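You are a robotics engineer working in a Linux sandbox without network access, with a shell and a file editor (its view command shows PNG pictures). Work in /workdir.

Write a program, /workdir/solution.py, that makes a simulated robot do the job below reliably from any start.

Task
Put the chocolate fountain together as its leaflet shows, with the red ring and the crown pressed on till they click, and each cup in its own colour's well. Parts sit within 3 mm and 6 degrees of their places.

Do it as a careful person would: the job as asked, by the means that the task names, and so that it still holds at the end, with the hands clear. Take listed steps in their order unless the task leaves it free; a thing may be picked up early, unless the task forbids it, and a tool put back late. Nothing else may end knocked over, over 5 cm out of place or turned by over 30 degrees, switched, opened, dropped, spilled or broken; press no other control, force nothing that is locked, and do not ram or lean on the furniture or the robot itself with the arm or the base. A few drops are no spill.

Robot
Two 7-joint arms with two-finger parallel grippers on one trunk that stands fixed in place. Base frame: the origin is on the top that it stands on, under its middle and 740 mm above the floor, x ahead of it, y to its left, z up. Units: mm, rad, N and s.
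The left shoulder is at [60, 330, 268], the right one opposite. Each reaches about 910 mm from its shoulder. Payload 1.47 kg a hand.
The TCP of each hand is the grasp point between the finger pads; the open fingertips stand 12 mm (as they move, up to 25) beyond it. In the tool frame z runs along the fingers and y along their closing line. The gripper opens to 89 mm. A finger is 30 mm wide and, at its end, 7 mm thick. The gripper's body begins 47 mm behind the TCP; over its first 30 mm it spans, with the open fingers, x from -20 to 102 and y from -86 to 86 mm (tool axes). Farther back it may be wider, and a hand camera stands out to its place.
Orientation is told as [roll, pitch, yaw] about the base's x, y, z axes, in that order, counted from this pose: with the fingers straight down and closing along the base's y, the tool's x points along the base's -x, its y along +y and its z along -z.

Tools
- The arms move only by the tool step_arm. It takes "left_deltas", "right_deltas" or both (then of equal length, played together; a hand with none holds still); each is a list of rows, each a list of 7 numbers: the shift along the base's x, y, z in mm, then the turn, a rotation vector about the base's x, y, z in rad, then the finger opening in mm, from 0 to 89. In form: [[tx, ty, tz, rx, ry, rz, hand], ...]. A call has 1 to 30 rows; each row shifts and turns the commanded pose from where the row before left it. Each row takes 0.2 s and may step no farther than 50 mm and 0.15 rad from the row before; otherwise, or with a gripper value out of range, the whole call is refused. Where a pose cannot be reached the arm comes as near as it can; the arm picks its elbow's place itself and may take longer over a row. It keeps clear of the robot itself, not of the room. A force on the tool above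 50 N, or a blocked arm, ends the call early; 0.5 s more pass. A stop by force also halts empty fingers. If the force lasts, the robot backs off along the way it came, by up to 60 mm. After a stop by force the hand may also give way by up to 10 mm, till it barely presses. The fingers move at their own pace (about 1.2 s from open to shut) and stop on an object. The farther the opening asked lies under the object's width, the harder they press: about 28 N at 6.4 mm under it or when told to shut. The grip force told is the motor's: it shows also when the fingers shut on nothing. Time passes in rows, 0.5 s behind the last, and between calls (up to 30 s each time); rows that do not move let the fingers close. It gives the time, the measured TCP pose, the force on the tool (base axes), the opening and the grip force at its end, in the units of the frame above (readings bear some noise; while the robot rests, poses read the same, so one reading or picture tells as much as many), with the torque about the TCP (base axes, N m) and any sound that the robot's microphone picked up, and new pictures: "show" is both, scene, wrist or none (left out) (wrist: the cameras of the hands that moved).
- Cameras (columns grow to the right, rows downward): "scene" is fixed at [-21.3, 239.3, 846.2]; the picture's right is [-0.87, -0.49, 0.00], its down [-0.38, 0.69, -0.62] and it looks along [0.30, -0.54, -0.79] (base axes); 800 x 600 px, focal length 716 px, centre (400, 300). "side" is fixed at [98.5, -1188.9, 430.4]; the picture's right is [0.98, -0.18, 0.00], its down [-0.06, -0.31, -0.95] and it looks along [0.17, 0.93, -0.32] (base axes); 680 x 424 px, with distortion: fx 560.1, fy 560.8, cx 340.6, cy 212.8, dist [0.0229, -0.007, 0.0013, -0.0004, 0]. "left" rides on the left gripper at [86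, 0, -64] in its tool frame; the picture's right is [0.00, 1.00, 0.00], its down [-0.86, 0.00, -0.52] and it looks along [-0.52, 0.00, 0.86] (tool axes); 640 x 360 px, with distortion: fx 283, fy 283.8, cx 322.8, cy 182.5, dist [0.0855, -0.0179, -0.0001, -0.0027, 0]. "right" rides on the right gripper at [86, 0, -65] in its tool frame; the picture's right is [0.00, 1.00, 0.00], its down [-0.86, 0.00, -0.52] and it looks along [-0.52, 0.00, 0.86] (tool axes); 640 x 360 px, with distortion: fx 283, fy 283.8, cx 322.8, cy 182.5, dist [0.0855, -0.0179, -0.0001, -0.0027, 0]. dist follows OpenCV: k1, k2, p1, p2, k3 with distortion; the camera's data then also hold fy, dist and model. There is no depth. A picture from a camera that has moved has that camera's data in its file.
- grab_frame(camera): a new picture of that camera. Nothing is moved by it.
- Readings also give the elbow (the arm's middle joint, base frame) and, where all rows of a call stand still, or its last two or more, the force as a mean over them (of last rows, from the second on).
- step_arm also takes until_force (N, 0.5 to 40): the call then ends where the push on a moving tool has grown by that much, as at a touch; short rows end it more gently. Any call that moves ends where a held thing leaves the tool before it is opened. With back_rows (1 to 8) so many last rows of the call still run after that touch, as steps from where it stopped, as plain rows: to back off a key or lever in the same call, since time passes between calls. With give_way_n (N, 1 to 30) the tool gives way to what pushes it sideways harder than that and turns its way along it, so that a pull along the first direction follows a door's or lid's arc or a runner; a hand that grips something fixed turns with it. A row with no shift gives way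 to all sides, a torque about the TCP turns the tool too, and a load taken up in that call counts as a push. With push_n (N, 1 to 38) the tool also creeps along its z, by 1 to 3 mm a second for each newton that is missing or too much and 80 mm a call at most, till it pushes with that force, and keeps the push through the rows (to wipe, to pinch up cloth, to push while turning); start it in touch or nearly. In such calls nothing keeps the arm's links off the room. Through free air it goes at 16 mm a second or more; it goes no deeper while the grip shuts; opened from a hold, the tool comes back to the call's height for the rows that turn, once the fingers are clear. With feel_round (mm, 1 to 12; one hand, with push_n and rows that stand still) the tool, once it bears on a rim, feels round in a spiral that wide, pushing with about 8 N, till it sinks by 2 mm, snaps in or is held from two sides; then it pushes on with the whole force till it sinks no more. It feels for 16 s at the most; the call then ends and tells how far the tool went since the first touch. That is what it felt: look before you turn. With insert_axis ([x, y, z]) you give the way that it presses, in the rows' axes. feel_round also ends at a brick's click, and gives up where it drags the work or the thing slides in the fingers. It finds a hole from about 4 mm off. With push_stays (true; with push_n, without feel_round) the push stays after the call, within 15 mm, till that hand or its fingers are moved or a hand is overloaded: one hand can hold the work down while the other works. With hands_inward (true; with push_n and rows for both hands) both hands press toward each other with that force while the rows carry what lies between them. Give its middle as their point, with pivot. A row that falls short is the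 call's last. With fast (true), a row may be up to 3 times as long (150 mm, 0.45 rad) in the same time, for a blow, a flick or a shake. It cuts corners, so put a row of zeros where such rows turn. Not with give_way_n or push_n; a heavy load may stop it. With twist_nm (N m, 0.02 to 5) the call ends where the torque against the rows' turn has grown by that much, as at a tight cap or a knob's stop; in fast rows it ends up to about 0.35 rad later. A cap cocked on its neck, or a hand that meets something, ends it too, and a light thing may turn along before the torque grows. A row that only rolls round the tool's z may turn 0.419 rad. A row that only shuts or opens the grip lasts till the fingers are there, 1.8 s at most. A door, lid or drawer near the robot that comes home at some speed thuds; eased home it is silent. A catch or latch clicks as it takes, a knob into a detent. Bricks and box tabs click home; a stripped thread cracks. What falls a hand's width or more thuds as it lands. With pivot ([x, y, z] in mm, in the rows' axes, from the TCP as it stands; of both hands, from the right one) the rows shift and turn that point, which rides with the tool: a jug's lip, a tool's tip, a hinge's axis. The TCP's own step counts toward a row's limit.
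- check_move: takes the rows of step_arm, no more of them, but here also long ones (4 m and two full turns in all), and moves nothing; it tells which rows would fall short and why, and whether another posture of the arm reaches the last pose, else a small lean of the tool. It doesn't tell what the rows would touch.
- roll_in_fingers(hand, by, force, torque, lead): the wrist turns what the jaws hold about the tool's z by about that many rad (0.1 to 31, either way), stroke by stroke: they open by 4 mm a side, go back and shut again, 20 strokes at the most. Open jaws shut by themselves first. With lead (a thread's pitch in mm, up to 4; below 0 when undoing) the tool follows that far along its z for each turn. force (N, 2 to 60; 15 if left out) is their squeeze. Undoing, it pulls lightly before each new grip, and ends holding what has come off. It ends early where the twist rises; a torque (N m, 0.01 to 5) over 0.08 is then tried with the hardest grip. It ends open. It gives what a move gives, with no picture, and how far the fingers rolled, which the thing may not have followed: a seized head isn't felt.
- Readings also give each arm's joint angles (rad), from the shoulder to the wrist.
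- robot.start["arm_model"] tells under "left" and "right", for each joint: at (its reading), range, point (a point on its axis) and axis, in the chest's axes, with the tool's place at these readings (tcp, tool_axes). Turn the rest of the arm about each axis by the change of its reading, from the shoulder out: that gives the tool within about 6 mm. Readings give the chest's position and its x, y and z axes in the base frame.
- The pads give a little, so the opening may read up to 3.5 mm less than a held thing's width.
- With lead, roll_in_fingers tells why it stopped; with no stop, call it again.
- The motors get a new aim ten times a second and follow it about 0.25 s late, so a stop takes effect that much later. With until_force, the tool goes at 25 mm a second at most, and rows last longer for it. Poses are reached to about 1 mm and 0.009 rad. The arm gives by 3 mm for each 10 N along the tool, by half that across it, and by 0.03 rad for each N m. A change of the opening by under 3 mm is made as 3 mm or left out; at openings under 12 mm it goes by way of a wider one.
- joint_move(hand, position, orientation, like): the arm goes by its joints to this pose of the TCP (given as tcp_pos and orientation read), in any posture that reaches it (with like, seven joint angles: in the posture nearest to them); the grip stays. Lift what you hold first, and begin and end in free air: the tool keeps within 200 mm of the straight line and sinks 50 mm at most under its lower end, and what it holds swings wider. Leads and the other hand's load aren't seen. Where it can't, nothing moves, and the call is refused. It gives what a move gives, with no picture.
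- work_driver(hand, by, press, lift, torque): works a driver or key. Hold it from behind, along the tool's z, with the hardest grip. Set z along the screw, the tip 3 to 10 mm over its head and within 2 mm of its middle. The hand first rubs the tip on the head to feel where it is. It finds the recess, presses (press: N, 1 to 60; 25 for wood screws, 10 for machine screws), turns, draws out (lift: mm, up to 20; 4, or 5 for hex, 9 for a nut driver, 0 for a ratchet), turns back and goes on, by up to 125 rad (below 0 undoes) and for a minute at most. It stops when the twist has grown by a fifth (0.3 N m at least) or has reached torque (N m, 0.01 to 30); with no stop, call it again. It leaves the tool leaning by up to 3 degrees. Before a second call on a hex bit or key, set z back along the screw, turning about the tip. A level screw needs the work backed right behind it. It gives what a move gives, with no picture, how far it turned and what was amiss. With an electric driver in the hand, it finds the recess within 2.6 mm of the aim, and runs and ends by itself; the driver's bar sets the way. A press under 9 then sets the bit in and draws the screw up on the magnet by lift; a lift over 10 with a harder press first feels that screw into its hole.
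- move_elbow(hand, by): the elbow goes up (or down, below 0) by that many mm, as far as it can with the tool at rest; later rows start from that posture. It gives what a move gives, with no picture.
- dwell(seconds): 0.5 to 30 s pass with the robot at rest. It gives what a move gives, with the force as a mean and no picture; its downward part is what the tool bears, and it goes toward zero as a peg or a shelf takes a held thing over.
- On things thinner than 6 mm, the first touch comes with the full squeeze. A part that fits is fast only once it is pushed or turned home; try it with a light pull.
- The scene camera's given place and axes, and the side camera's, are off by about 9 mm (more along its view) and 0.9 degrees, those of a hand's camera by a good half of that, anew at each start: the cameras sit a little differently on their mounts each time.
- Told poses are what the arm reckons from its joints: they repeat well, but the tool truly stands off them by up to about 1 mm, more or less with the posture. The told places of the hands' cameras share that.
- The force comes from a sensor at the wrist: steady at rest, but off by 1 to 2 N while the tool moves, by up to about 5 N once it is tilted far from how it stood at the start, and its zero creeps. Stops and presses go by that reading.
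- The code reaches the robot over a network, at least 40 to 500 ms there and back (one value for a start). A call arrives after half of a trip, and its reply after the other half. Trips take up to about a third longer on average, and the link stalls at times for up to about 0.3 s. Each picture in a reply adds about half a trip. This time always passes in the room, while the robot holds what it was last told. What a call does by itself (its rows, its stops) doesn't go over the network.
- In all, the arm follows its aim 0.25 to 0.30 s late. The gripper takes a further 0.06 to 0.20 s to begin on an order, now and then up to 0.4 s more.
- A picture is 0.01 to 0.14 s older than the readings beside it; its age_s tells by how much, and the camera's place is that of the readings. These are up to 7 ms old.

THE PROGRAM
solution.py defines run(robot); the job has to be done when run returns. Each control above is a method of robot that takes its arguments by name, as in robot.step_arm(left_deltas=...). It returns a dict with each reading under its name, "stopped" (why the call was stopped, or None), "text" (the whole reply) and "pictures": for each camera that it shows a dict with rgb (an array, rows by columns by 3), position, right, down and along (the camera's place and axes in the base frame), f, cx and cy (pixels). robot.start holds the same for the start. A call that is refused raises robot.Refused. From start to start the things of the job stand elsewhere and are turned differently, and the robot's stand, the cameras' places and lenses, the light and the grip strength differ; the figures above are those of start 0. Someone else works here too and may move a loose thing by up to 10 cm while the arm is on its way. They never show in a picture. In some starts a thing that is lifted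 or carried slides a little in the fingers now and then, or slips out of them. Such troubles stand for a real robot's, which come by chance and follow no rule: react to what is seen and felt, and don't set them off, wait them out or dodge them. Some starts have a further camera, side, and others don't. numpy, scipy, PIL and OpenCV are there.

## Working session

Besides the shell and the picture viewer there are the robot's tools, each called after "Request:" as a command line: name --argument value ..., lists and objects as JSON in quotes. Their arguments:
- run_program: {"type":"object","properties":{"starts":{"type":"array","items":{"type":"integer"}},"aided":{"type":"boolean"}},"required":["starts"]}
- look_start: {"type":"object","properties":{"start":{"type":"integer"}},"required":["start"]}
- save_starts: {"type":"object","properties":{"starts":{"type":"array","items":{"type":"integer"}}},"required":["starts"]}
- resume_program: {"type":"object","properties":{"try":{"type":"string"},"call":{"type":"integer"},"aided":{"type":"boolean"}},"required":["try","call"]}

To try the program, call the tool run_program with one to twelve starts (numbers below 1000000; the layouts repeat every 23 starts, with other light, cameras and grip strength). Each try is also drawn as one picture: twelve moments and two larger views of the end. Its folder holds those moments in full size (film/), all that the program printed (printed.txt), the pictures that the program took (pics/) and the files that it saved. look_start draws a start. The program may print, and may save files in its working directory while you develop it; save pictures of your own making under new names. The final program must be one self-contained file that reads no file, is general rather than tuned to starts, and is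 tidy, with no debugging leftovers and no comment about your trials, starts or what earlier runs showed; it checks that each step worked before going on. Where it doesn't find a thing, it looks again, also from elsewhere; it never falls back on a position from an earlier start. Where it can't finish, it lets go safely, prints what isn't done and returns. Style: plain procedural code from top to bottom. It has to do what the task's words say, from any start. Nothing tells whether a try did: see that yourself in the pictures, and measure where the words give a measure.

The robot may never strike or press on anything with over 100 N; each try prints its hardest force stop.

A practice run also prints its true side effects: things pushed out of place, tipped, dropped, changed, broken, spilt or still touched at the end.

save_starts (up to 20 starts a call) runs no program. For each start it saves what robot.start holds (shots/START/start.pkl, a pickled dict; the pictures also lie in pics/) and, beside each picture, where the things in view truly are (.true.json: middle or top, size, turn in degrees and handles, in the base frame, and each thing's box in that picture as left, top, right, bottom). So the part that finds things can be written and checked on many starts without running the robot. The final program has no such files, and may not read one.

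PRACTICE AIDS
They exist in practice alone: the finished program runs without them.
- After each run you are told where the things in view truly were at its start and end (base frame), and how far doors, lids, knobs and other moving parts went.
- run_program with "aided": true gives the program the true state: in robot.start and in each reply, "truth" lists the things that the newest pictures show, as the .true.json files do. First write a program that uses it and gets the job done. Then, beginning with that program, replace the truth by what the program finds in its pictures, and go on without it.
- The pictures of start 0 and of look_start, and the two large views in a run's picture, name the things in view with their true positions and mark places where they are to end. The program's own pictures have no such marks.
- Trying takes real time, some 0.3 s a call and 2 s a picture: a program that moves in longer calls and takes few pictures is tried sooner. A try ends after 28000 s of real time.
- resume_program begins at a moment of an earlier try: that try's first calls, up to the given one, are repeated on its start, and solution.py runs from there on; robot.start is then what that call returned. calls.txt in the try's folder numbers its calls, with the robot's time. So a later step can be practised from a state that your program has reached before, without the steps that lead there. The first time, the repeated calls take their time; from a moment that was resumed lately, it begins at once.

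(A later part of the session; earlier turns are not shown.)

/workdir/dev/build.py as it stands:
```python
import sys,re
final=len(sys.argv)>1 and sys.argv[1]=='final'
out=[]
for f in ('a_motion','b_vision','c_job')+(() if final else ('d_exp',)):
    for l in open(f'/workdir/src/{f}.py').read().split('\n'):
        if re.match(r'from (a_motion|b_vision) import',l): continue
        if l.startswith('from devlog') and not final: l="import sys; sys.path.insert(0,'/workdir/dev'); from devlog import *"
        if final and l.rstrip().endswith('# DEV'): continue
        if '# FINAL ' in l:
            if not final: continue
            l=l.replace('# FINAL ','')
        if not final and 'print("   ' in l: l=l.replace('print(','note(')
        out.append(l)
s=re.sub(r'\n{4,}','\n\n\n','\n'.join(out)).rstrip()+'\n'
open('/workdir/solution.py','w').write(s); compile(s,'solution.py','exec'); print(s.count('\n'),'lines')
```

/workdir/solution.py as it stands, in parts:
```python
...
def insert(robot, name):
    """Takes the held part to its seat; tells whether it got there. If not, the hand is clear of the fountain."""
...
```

Request:
run_program --starts '[4101,4102]'

```text
start 4101: the program ran to its end; ended at 946 s after 522 calls; force stops 0; side effects: none; picture: runs/038_start4101/film.png
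truly, at the start (base frame, mm): fountain base middle [211.0, -314.0, 44.0], turned -178.0 degrees; fountain bowl middle [195.0, -26.0, 14.0], turned 52.0 degrees; fountain auger middle [386.0, -522.0, 61.0], turned -76.0 degrees; fountain tower middle [372.0, -445.0, 68.0], turned 35.0 degrees; large fountain tier middle [260.0, -488.0, 14.0], turned -88.0 degrees; medium fountain tier middle [362.0, -103.0, 14.0], turned -88.0 degrees; small fountain tier middle [356.0, -266.0, 14.0], turned 12.0 degrees; topping cup middle [464.0, -396.0, 17.0], turned 83.0 degrees; topping cup middle [488.0, -578.0, 17.0], turned -25.0 degrees; topping cup middle [449.0, -498.0, 17.0], turned 168.0 degrees; sealing ring middle [566.0, -101.0, 5.0], turned -151.0 degrees; fountain crown middle [471.0, -314.0, 12.0], turned -89.0 degrees; fountain leaflet middle [634.0, -380.0, 133.0], turned -90.0 degrees; feeder flower middle [406.0, 112.0, 5.0], turned -39.0 degrees; bee guard middle [462.0, 120.0, 7.0], turned -90.0 degrees; lid middle [770.0, 30.0, 354.0], turned 170.0 degrees
truly, at the end (base frame, mm): fountain base middle [218.0, -244.0, 44.0], turned -178.0 degrees; fountain bowl middle [219.0, -271.0, 64.0], turned -24.0 degrees; fountain auger middle [219.0, -271.0, 137.0], turned 122.0 degrees; fountain tower middle [372.0, -445.0, 68.0], turned 35.0 degrees; large fountain tier middle [260.0, -488.0, 14.0], turned -88.0 degrees; medium fountain tier middle [362.0, -103.0, 14.0], turned -88.0 degrees; small fountain tier middle [356.0, -266.0, 14.0], turned 12.0 degrees; topping cup middle [464.0, -396.0, 17.0], turned 83.0 degrees; topping cup middle [488.0, -578.0, 17.0], turned -25.0 degrees; topping cup middle [449.0, -498.0, 17.0], turned 168.0 degrees; sealing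 ring middle [219.0, -271.0, 71.0], turned -159.0 degrees; fountain crown middle [471.0, -314.0, 12.0], turned -89.0 degrees; feeder basin middle [295.0, 350.0, 12.0], turned -90.0 degrees; feeder flower middle [405.0, 294.0, 5.0], turned -90.0 degrees; bee guard middle [462.0, 285.0, 7.0], turned -90.0 degrees; feeder flower middle [405.0, 233.0, 5.0], turned -73.0 degrees
Not done: tower, large tier, medium tier, small tier, crown, pink cup, yellow cup, teal cup

start 4102: the program ran to its end; ended at 738 s after 441 calls; force stops 0; side effects: none; picture: runs/038_start4102/film.png
truly, at the start (base frame, mm): fountain base middle [235.0, -316.0, 44.0], turned -92.0 degrees; fountain bowl middle [191.0, -45.0, 14.0], turned -177.0 degrees; fountain auger middle [395.0, -586.0, 61.0], turned -97.0 degrees; fountain tower middle [317.0, -531.0, 68.0], turned -5.0 degrees; large fountain tier middle [64.0, -532.0, 14.0], turned -169.0 degrees; medium fountain tier middle [366.0, -158.0, 14.0], turned -73.0 degrees; small fountain tier middle [416.0, -273.0, 14.0], turned -92.0 degrees; topping cup middle [201.0, -528.0, 17.0], turned -35.0 degrees; topping cup middle [420.0, -509.0, 17.0], turned 52.0 degrees; topping cup middle [318.0, -458.0, 17.0], turned -84.0 degrees; sealing ring middle [231.0, -170.0, 5.0], turned -175.0 degrees; fountain crown middle [373.0, -360.0, 12.0], turned -99.0 degrees; bee guard middle [412.0, 70.0, 7.0], turned -90.0 degrees; feeder flower middle [356.0, 62.0, 5.0], turned -39.0 degrees; bee guard middle [412.0, 125.0, 7.0], turned -90.0 degrees; feeder flower middle [355.0, 122.0, 5.0], turned -56.0 degrees
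truly, at the end (base frame, mm): fountain base middle [260.0, -297.0, 44.0], turned -65.0 degrees; fountain bowl middle [284.0, -286.0, 64.0], turned 165.0 degrees; fountain auger middle [284.0, -286.0, 137.0], turned 55.0 degrees; fountain tower middle [317.0, -531.0, 68.0], turned -5.0 degrees; large fountain tier middle [64.0, -532.0, 14.0], turned -169.0 degrees; medium fountain tier middle [366.0, -158.0, 14.0], turned -73.0 degrees; small fountain tier middle [416.0, -273.0, 14.0], turned -92.0 degrees; topping cup middle [201.0, -528.0, 17.0], turned -35.0 degrees; topping cup middle [420.0, -509.0, 17.0], turned 52.0 degrees; topping cup middle [318.0, -458.0, 17.0], turned -84.0 degrees; sealing ring middle [284.0, -285.0, 71.0], turned 163.0 degrees; fountain crown middle [373.0, -360.0, 12.0], turned -99.0 degrees; feeder basin middle [245.0, 300.0, 12.0], turned -90.0 degrees; feeder leaflet middle [584.0, 410.0, 133.0], turned -90.0 degrees; fountain leaflet middle [584.0, -430.0, 133.0], turned -90.0 degrees; feeder flower middle [355.0, 244.0, 5.0], turned -90.0 degrees
truly, parts that move: spinner basket turns from 0 (shut) to 360 (open) degrees: 0 at the start, 0 to 0 on the way, 0 at the end
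Not done: tower, large tier, medium tier, small tier, crown, pink cup, yellow cup, teal cup
```

```bash
cd /workdir && for s in 4101 4102; do echo == $s; grep -v "seen\|held \|^.\{9\}       \|fountain 0\|route\|carried" runs/038_start$s/notes.txt | cut -c1-190; done
```

```text
== 4101
 11   53 survey 12 0.95 [211.7 -339.5 0.0] 1.60 (534.86 -379.10 220) ([-0.4 -1.1 1.3 -1.6 0.4 -4.5] 0.17)
 11   89    landed off 199 [-0.7 0.4 0.1 -0.1 0.6 0.5 -0.5] [2.1 -1.3 -0.6 2.4 0.4 1.0 -1.6] None
 11   93    landed off 81 [-0.3 0.1 0.1 0.0 -0.0 0.3 0.1] [1.5 -1.1 -0.6 2.6 1.7 -0.1 -0.7] None
 14  112 study 3 [211.4 -340.1 0.0] 1.60 ([-0.6 -1.0 1.2 -1.5 0.6 -4.5] 0.18)
 14  112 stand [219.1 170.6 107.3] [219.6 196.6 150.8] -26 34 -0.44
 14  112 base lean 0 10.00
 28  187 survey 12 0.93 [244.9 -283.0 0.0] 1.77 (534.86 -379.10 220) ([-0.5 -0.9 1.2 -1.4 0.4 -4.5] 0.20)
 31  236 study 3 [244.8 -283.1 0.0] 1.77 ([-0.5 -0.9 1.1 -1.4 0.4 -4.5] 0.20)
 31  236 stand [263.6 216.6 153.3] [252.2 213.5 154.4] -24 8 -0.12
 31  236 base lean 0 10.00
 34  269    slid [1.5 -2.0 -10.7] None
 37  291 study 3 [221.2 -275.1 0.0] 1.66 ([-0.7 -1.0 1.1 -1.5 0.6 -4.5] 0.21)
 37  291 auger lean 0 10.00
 42  346    ended [389.0 -360.9 80.2] [-0.4 -0.2 0.6] stopped in row 7 (right hand): the force on the tool changed by as much as was asked; the commanded pose now l
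 42  347    ended [390.1 -360.9 80.1] [-0.2 -0.2 0.3] stopped in row 3 (right hand): the force on the tool changed by as much as was asked; the commanded pose now l
 42  347    put down [390.4 -360.3 28.2]
 42  351 put down test over
 54  410 survey 12 0.94 [221.2 -275.4 0.0] 1.66 (534.86 -379.10 220) ([-0.6 -0.9 1.2 -1.4 0.6 -4.6] 0.21)
 57  455 study 3 [221.3 -275.1 0.0] 1.66 ([-0.6 -0.9 1.1 -1.4 0.6 -4.6] 0.21)
 57  455 bowl lean 0 10.00
 62  510    ended [221.4 -275.6 104.1] [-0.4 -0.2 -1.1] stopped in row 13 (right hand): the force on the tool changed by as much as was asked; the commanded pose now 
 62  510    lowered True [0.2 0.4 24.4] 
 62  513    pressed [0.0 -0.2 -3.5]  3 [[0, 0, 0], [0, 0, 0], [0, 0, 0]] 41.60
 62  516    ended [221.2 -275.7 80.0] [-0.6 -0.2 -0.2] stopped in row 12 (right hand): the force on the tool changed by as much as was asked; the commanded pose now 
 62  516    lowered True [0.0 0.3 0.3] 
 62  518    pressed [0.3 -0.2 -0.2]  2 [[-1, 0, 4], [-1, 0, 8]] 41.20
 63  523    seated 0.75 [0.4 -0.0 -0.1]
 63  523 ring lean 0.20 9.60
 68  594    ended [217.4 -274.1 94.1] [-0.5 -0.3 1.0] stopped in row 10 (right hand): the force on the tool changed by as much as was asked; the commanded pose now 
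 68  594    lowered True [-0.1 0.2 0.6] 
 68  604    pressed [-0.4 -0.2 -5.8] snap 10 [[-3, -2, 20], [-1, -3, 23], [-1, -2, 25], [-1, -1, 18]] 42.00
 69  610    seated 0.95 [-1.1 0.3 -3.3]
 69  612 auger lean 0 10.00
 73  657    ended [222.1 -276.6 159.2] [-1.3 -0.1 1.2] stopped in row 1 (right hand): the force on the tool changed by as much as was asked; the commanded pose now l
 74  662    ended [222.4 -276.8 158.0] [-1.9 -2.6 1.0] stopped in row 2 (right hand): the force on the tool changed by as much as was asked; the commanded pose now l
 74  662    lowered True [-0.1 -0.5 22.1] 
 74  666    ended [222.8 -276.0 158.0] [-3.2 -1.3 -1.0] stopped in row 4 (right hand): the force on the tool changed by as much as was asked; the commanded pose now l
 74  666    lowered True [-0.1 0.2 22.1] 
 74  670    ended [223.1 -276.1 158.2] [-2.9 -1.2 -1.6] stopped in row 4 (right hand): the force on the tool changed by as much as was asked; the commanded pose now l
 74  670    lowered True [0.2 -0.1 22.3] 
 74  674    ended [223.7 -277.0 161.6] [1.2 -3.0 -1.0] stopped in row 3 (right hand): the force on the tool changed by as much as was asked; the commanded pose now l
 74  674    lowered True [2.0 -0.3 25.7] 
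 74  678    ended [223.4 -275.9 161.8] [0.0 0.2 0.3] stopped in row 4 (right hand): the force on the tool changed by as much as was asked; the commanded pose now l
 74  678    lowered True [1.4 1.3 25.9] 
 74  682    pressed [-0.1 -0.1 -0.2]  4 [[2, 1, 3], [0, 0, 6], [-1, 0, 9], [1, 0, 10]] 23.90
 74  685    ended [223.4 -275.9 161.4] [0.0 0.4 0.7] stopped in row 3 (right hand): the force on the tool changed by as much as was asked; the commanded pose now l
 74  685    lowered True [1.4 1.3 25.5] 
 74  689    pressed [0.1 0.3 -0.5]  4 [[0, 0, 3], [0, 2, 6], [1, -1, 8], [-1, -1, 11]] 23.90
 74  692    ended [223.3 -275.6 160.7] [-0.1 0.5 0.7] stopped in row 3 (right hand): the force on the tool changed by as much as was asked; the commanded pose now l
 74  692    lowered True [1.2 1.5 24.8] 
 74  702    felt [222.5 -273.9 96.3]
 74  703    ended [222.6 -275.0 156.2] [0.1 0.1 0.7] stopped in row 3 (right hand): the force on the tool changed by as much as was asked; the commanded pose now l
 74  703    lowered True [0.9 1.7 20.3] 
 74  707    ended [223.3 -274.3 156.2] [-0.8 -0.2 1.0] stopped in row 4 (right hand): the force on the tool changed by as much as was asked; the commanded pose now l
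 74  707    lowered True [1.1 2.4 20.3] 
 74  710    ended [223.6 -274.2 158.9] [-0.3 0.3 0.4] stopped in row 3 (right hand): the force on the tool changed by as much as was asked; the commanded pose now l
 74  710    lowered True [1.0 2.0 23.0] 
 74  715    ended [223.2 -275.7 162.0] [-0.4 -1.7 0.7] stopped in row 3 (right hand): the force on the tool changed by as much as was asked; the commanded pose now l
 74  715    lowered True [1.4 1.3 26.1] 
 74  719    ended [222.1 -274.4 162.4] [-2.0 -0.6 0.1] stopped in row 4 (right hand): the force on the tool changed by as much as was asked; the commanded pose now l
 74  719    lowered True [0.3 2.8 26.5] 
 74  722    pressed [0.0 0.2 -0.2]  4 [[-1, 2, 3], [-2, 2, 6], [-2, 0, 9], [-3, -1, 12]] 25.30
 74  726    ended [221.7 -274.3 162.1] [-1.1 -0.3 0.7] stopped in row 2 (right hand): the force on the tool changed by as much as was asked; the commanded pose now l
 74  726    lowered True [0.2 2.7 26.2] 
 74  727 insert test False
 74  731    refused [1.4 -0.7 -0.6 2.6 2.0 -0.6 -0.9] [1.4 -0.6 -0.6 2.6 1.2 -0.1 -0.9] it found no way there; nothing moved
 74  732    refused [1.4 -0.6 -0.5 2.6 1.6 -0.3 -0.9] [1.4 -0.6 -0.5 2.6 1.0 0.1 -0.9] it found no way there; nothing moved
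 76  749    ended [230.2 -68.6 80.1] [-0.7 0.0 1.0] stopped in row 9 (right hand): the force on the tool changed by as much as was asked; the commanded pose now l
 76  751    ended [230.3 -68.5 80.1] [-0.4 -0.4 0.9] stopped in row 3 (right hand): the force on the tool changed by as much as was asked; the commanded pose now l
 76  751    put down [230.3 -69.8 20.2]
 88  809 survey 12 0.93 [219.0 -270.5 0.0] 1.60 (534.86 -379.10 220) ([-0.6 -1.0 1.2 -1.5 0.5 -4.6] 0.21)
 88  840    landed off 183 [-0.6 0.2 0.1 0.0 0.3 -0.0 -0.5] [1.8 -1.5 -0.3 2.5 -0.2 1.7 -1.5] None
 89  854    landed off 147 [-0.4 0.2 0.1 0.0 0.3 -0.1 -0.4] [1.3 -1.8 -0.5 2.8 -0.5 1.6 1.3] None
 91  861 study 3 [219.0 -270.6 0.0] 1.60 ([-0.6 -1.0 1.2 -1.5 0.5 -4.6] 0.21)
 91  861 auger lean 0 10.00
 96  916    ended [219.9 -270.1 164.7] [-0.5 0.0 0.7] stopped in row 9 (right hand): the force on the tool changed by as much as was asked; the commanded pose now l
 96  916    lowered True [-0.1 0.4 8.8] 
 96  921    ended [218.8 -269.8 155.8] [-1.0 -0.4 0.4] stopped in row 9 (right hand): the force on the tool changed by as much as was asked; the commanded pose now l
 96  921    lowered True [-0.6 0.5 -0.1] 
 96  924    pressed [0.4 -0.2 0.0]  3 [[-1, 0, 3], [-2, -1, 5], [-2, -1, 8]] 24.90
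 96  932    ended [218.7 -270.2 155.7] [-0.7 -0.7 0.3] stopped in row 24 (right hand): the torque grew by the amount asked; the commanded pose is now the measured on
 96  938    ended [219.0 -270.4 156.0] [-0.4 -0.4 0.4] stopped in row 28 (right hand): the torque grew by the amount asked; the commanded pose is now the measured on
 96  938    play 24.12
 97  944    seated 0.79 [0.1 0.2 -0.1]
 97  944 step True
 97  944 end rss 227 cpu 134.77
== 4102
 11   50 survey 12 0.90 [262.4 -316.2 0.0] 3.11 (485.31 -429.70 220) ([0.5 -2.5 2.7 0.9 2.6 -2.0] 0.24)
 14   98 study 3 [262.4 -316.3 0.0] 3.11 ([0.4 -2.7 2.7 0.6 2.6 -2.0] 0.25)
 14   98 stand [153.0 109.7 135.8] [157.3 142.4 189.6] 26 34 0.44
 14   98 base lean 0 10.00
 17  124    slid [-1.7 -0.3 -8.8] None
 20  145 study 3 [287.7 -282.8 0.0] 3.55 ([0.3 -2.8 2.6 0.5 2.8 -2.0] 0.26)
 20  145 auger lean 0 10.00
 25  199    ended [391.0 -591.3 80.3] [0.2 0.6 0.6] stopped in row 7 (right hand): the force on the tool changed by as much as was asked; the commanded pose now l
 25  200    ended [390.6 -591.2 80.3] [0.0 0.4 0.9] stopped in row 3 (right hand): the force on the tool changed by as much as was asked; the commanded pose now l
 25  200    put down [390.6 -590.7 28.4]
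 25  203 put down test over
 37  248 survey 12 0.91 [287.8 -282.3 0.0] 3.55 (485.31 -429.70 220) ([0.4 -2.7 2.6 0.7 2.7 -2.0] 0.23)
 40  294 study 3 [287.9 -282.5 0.0] 3.55 ([0.4 -2.7 2.6 0.6 2.7 -2.0] 0.23)
 40  294 bowl lean 0 10.00
 45  342    ended [287.9 -283.5 79.3] [-0.6 0.3 0.7] stopped in row 13 (right hand): the force on the tool changed by as much as was asked; the commanded pose now 
 45  342    lowered True [0.6 -0.1 -0.4] 
 45  345    pressed [0.3 0.0 -0.2]  3 [[0, 0, 4], [-2, 0, 7], [-4, 0, 11]] 41.90
 46  349    seated 0.71 [0.6 0.0 0.0]
 46  349 ring lean 0 10.00
 51  393    ended [287.4 -282.5 98.9] [-0.4 0.2 0.5] stopped in row 4 (right hand): the force on the tool changed by as much as was asked; the commanded pose now l
 51  393    lowered True [-0.3 0.2 8.0] 
 51  396    pressed [-0.4 -0.8 -4.1]  4 [[-2, 0, 3], [-2, 0, 6], [-4, 0, 8], [1, 0, 0]] 43.20
 51  397    ended [287.2 -283.4 92.3] [0.7 0.3 0.4] stopped in row 3 (right hand): the force on the tool changed by as much as was asked; the commanded pose now l
 51  397    lowered True [-0.5 -0.7 1.4] 
 51  405    pressed [0.9 0.2 -3.6]  9 [[-4, 0, 19], [-2, -1, 20], [-2, -1, 19], [-3, -1, 18]] 42.90
 52  410    seated 0.88 [-0.6 -0.6 0.8]
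 53  420    ended [288.7 -281.9 101.9] [-0.2 0.9 1.3] stopped in row 9 (right hand): the force on the tool changed by as much as was asked; the commanded pose now l
 53  424    pressed [0.8 0.2 -0.9] snap 5 [[-1, 1, 6], [0, -1, 7], [-2, 1, 13], [0, 0, 2]] 28.00
 53  427 auger lean 0 10.00
 58  474    ended [288.2 -282.8 156.1] [0.2 0.3 0.6] stopped in row 3 (right hand): the force on the tool changed by as much as was asked; the commanded pose now l
 58  474    lowered True [-0.1 -0.1 20.2] 
 58  477    ended [287.7 -282.4 159.2] [-1.1 1.1 0.6] stopped in row 3 (right hand): the force on the tool changed by as much as was asked; the commanded pose now l
 58  477    lowered True [-0.1 -0.0 23.3] 
 58  481    ended [288.2 -283.1 159.4] [-3.9 -1.3 -1.7] stopped in row 4 (right hand): the force on the tool changed by as much as was asked; the commanded pose now l
 58  481    lowered True [-0.0 -0.6 23.5] 
 58  485    ended [289.6 -282.1 163.2] [0.3 1.6 0.6] stopped in row 3 (right hand): the force on the tool changed by as much as was asked; the commanded pose now l
 58  485    lowered True [1.7 1.0 27.3] 
 58  488    ended [288.8 -282.7 163.7] [-0.4 0.1 0.5] stopped in row 4 (right hand): the force on the tool changed by as much as was asked; the commanded pose now l
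 58  488    lowered True [0.6 0.1 27.8] 
 58  492    pressed [0.4 -0.3 -0.2]  4 [[1, -2, 1], [-1, -2, 4], [0, -1, 6], [-3, -1, 10]] 24.00
 58  495    ended [288.9 -282.8 163.5] [0.2 0.5 0.7] stopped in row 3 (right hand): the force on the tool changed by as much as was asked; the commanded pose now l
 58  495    lowered True [0.8 0.1 27.6] 
 58  499    pressed [0.1 -0.6 -0.3]  5 [[1, -2, 4], [-2, -1, 7], [-1, -1, 8], [-3, 0, 13]] 24.00
 58  502    ended [289.0 -283.5 163.1] [0.8 0.9 1.0] stopped in row 2 (right hand): the force on the tool changed by as much as was asked; the commanded pose now l
 58  502    lowered True [0.8 -0.2 27.2] 
 58  518    felt [286.5 -285.2 96.7]
 58  520    ended [288.7 -283.5 156.5] [-1.3 1.3 0.6] stopped in row 3 (right hand): the force on the tool changed by as much as was asked; the commanded pose now l
 58  520    lowered True [-1.0 -2.6 20.7] 
 58  523    ended [288.0 -284.9 156.6] [0.3 0.4 0.6] stopped in row 4 (right hand): the force on the tool changed by as much as was asked; the commanded pose now l
 58  523    lowered True [0.3 -1.8 20.7] 
 58  526    ended [287.6 -284.6 159.6] [-0.4 1.6 0.5] stopped in row 3 (right hand): the force on the tool changed by as much as was asked; the commanded pose now l
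 58  526    lowered True [-0.6 -2.3 23.7] 
 58  530    ended [287.3 -285.8 162.4] [0.0 0.6 0.7] stopped in row 3 (right hand): the force on the tool changed by as much as was asked; the commanded pose now l
 58  530    lowered True [-0.2 -2.2 26.5] 
 58  534    ended [287.3 -285.4 162.8] [-0.9 -0.2 -0.8] stopped in row 4 (right hand): the force on the tool changed by as much as was asked; the commanded pose now l
 58  534    lowered True [-0.8 -2.2 26.9] 
 58  538    pressed [0.0 -0.1 -0.2]  5 [[0, 0, 4], [-3, -1, 7], [-2, 0, 8], [-3, 0, 12]] 25.60
 58  541    ended [286.9 -285.6 162.5] [0.8 0.3 1.2] stopped in row 2 (right hand): the force on the tool changed by as much as was asked; the commanded pose now l
 58  541    lowered True [-1.1 -2.4 26.6] 
 58  542 insert test False
 60  567    ended [229.5 -130.6 80.6] [0.3 -0.1 1.4] stopped in row 3 (right hand): the force on the tool changed by as much as was asked; the commanded pose now l
 60  567    put down [230.1 -130.1 15.7]
 72  627 survey 12 0.87 [284.5 -284.7 0.0] 3.57 (485.31 -429.70 220) ([0.3 -2.8 2.7 0.5 2.8 -1.9] 0.23)
 75  664 study 3 [284.5 -284.6 0.0] 3.57 ([0.3 -2.8 2.7 0.5 2.8 -1.9] 0.23)
 75  664 auger lean 0 10.00
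 80  711    ended [284.5 -284.7 164.7] [0.7 0.8 1.1] stopped in row 9 (right hand): the force on the tool changed by as much as was asked; the commanded pose now l
 80  711    lowered True [1.1 0.7 8.8] 
 80  715    ended [285.2 -285.5 156.0] [0.7 1.0 1.6] stopped in row 9 (right hand): the force on the tool changed by as much as was asked; the commanded pose now l
 80  715    lowered True [1.1 0.3 0.1] 
 80  718    pressed [0.1 0.0 0.0]  3 [[0, 2, 3], [0, 0, 5], [-2, 0, 8]] 25.60
 80  725    ended [285.0 -284.9 157.2] [0.1 0.7 1.2] stopped in row 22 (right hand): the torque grew by the amount asked; the commanded pose is now the measured on
 80  731    ended [284.6 -285.0 156.7] [0.2 0.9 0.5] stopped in row 26 (right hand): the torque grew by the amount asked; the commanded pose is now the measured on
 80  731    play 21.60
 81  736    seated 0.51 [0.3 0.2 0.2]
 81  736 step True
 81  736 end rss 252 cpu 98.36
```

```bash
cd /workdir && python3 dev/build.py final && python3 dev/lint.py && diff solution.py dev/final_v10.py; cp solution.py dev/final_v11.py && rm -rf dev/src_v11 && cp -r src dev/src_v11
```

```text
1645 lines
unused top ['run']
257,258c257,258
< def settle_at(robot, tcp, axes, step=10, **options):
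<     """Corrects the tool's pose till the readings agree with it, or till something stops it."""
---
> def settle_at(robot, tcp, axes):
>     """Corrects the tool's pose till the readings agree with it."""
263,264c263
<         if not move_to(robot, tcp, axes, step, **options):
<             break
---
>         move_to(robot, tcp, axes, step=10)
1453c1452
<         settle_at(robot, *tool_for(seat + (high - nearer) * UP, yaw), step=3, until_force=6)
---
>         settle_at(robot, *tool_for(seat + (high - nearer) * UP, yaw))
1500c1499
<                 settle_at(robot, *tool_for(point + height * UP, yaw), step=3, until_force=6)
---
>                 settle_at(robot, *tool_for(point + height * UP, yaw))
```

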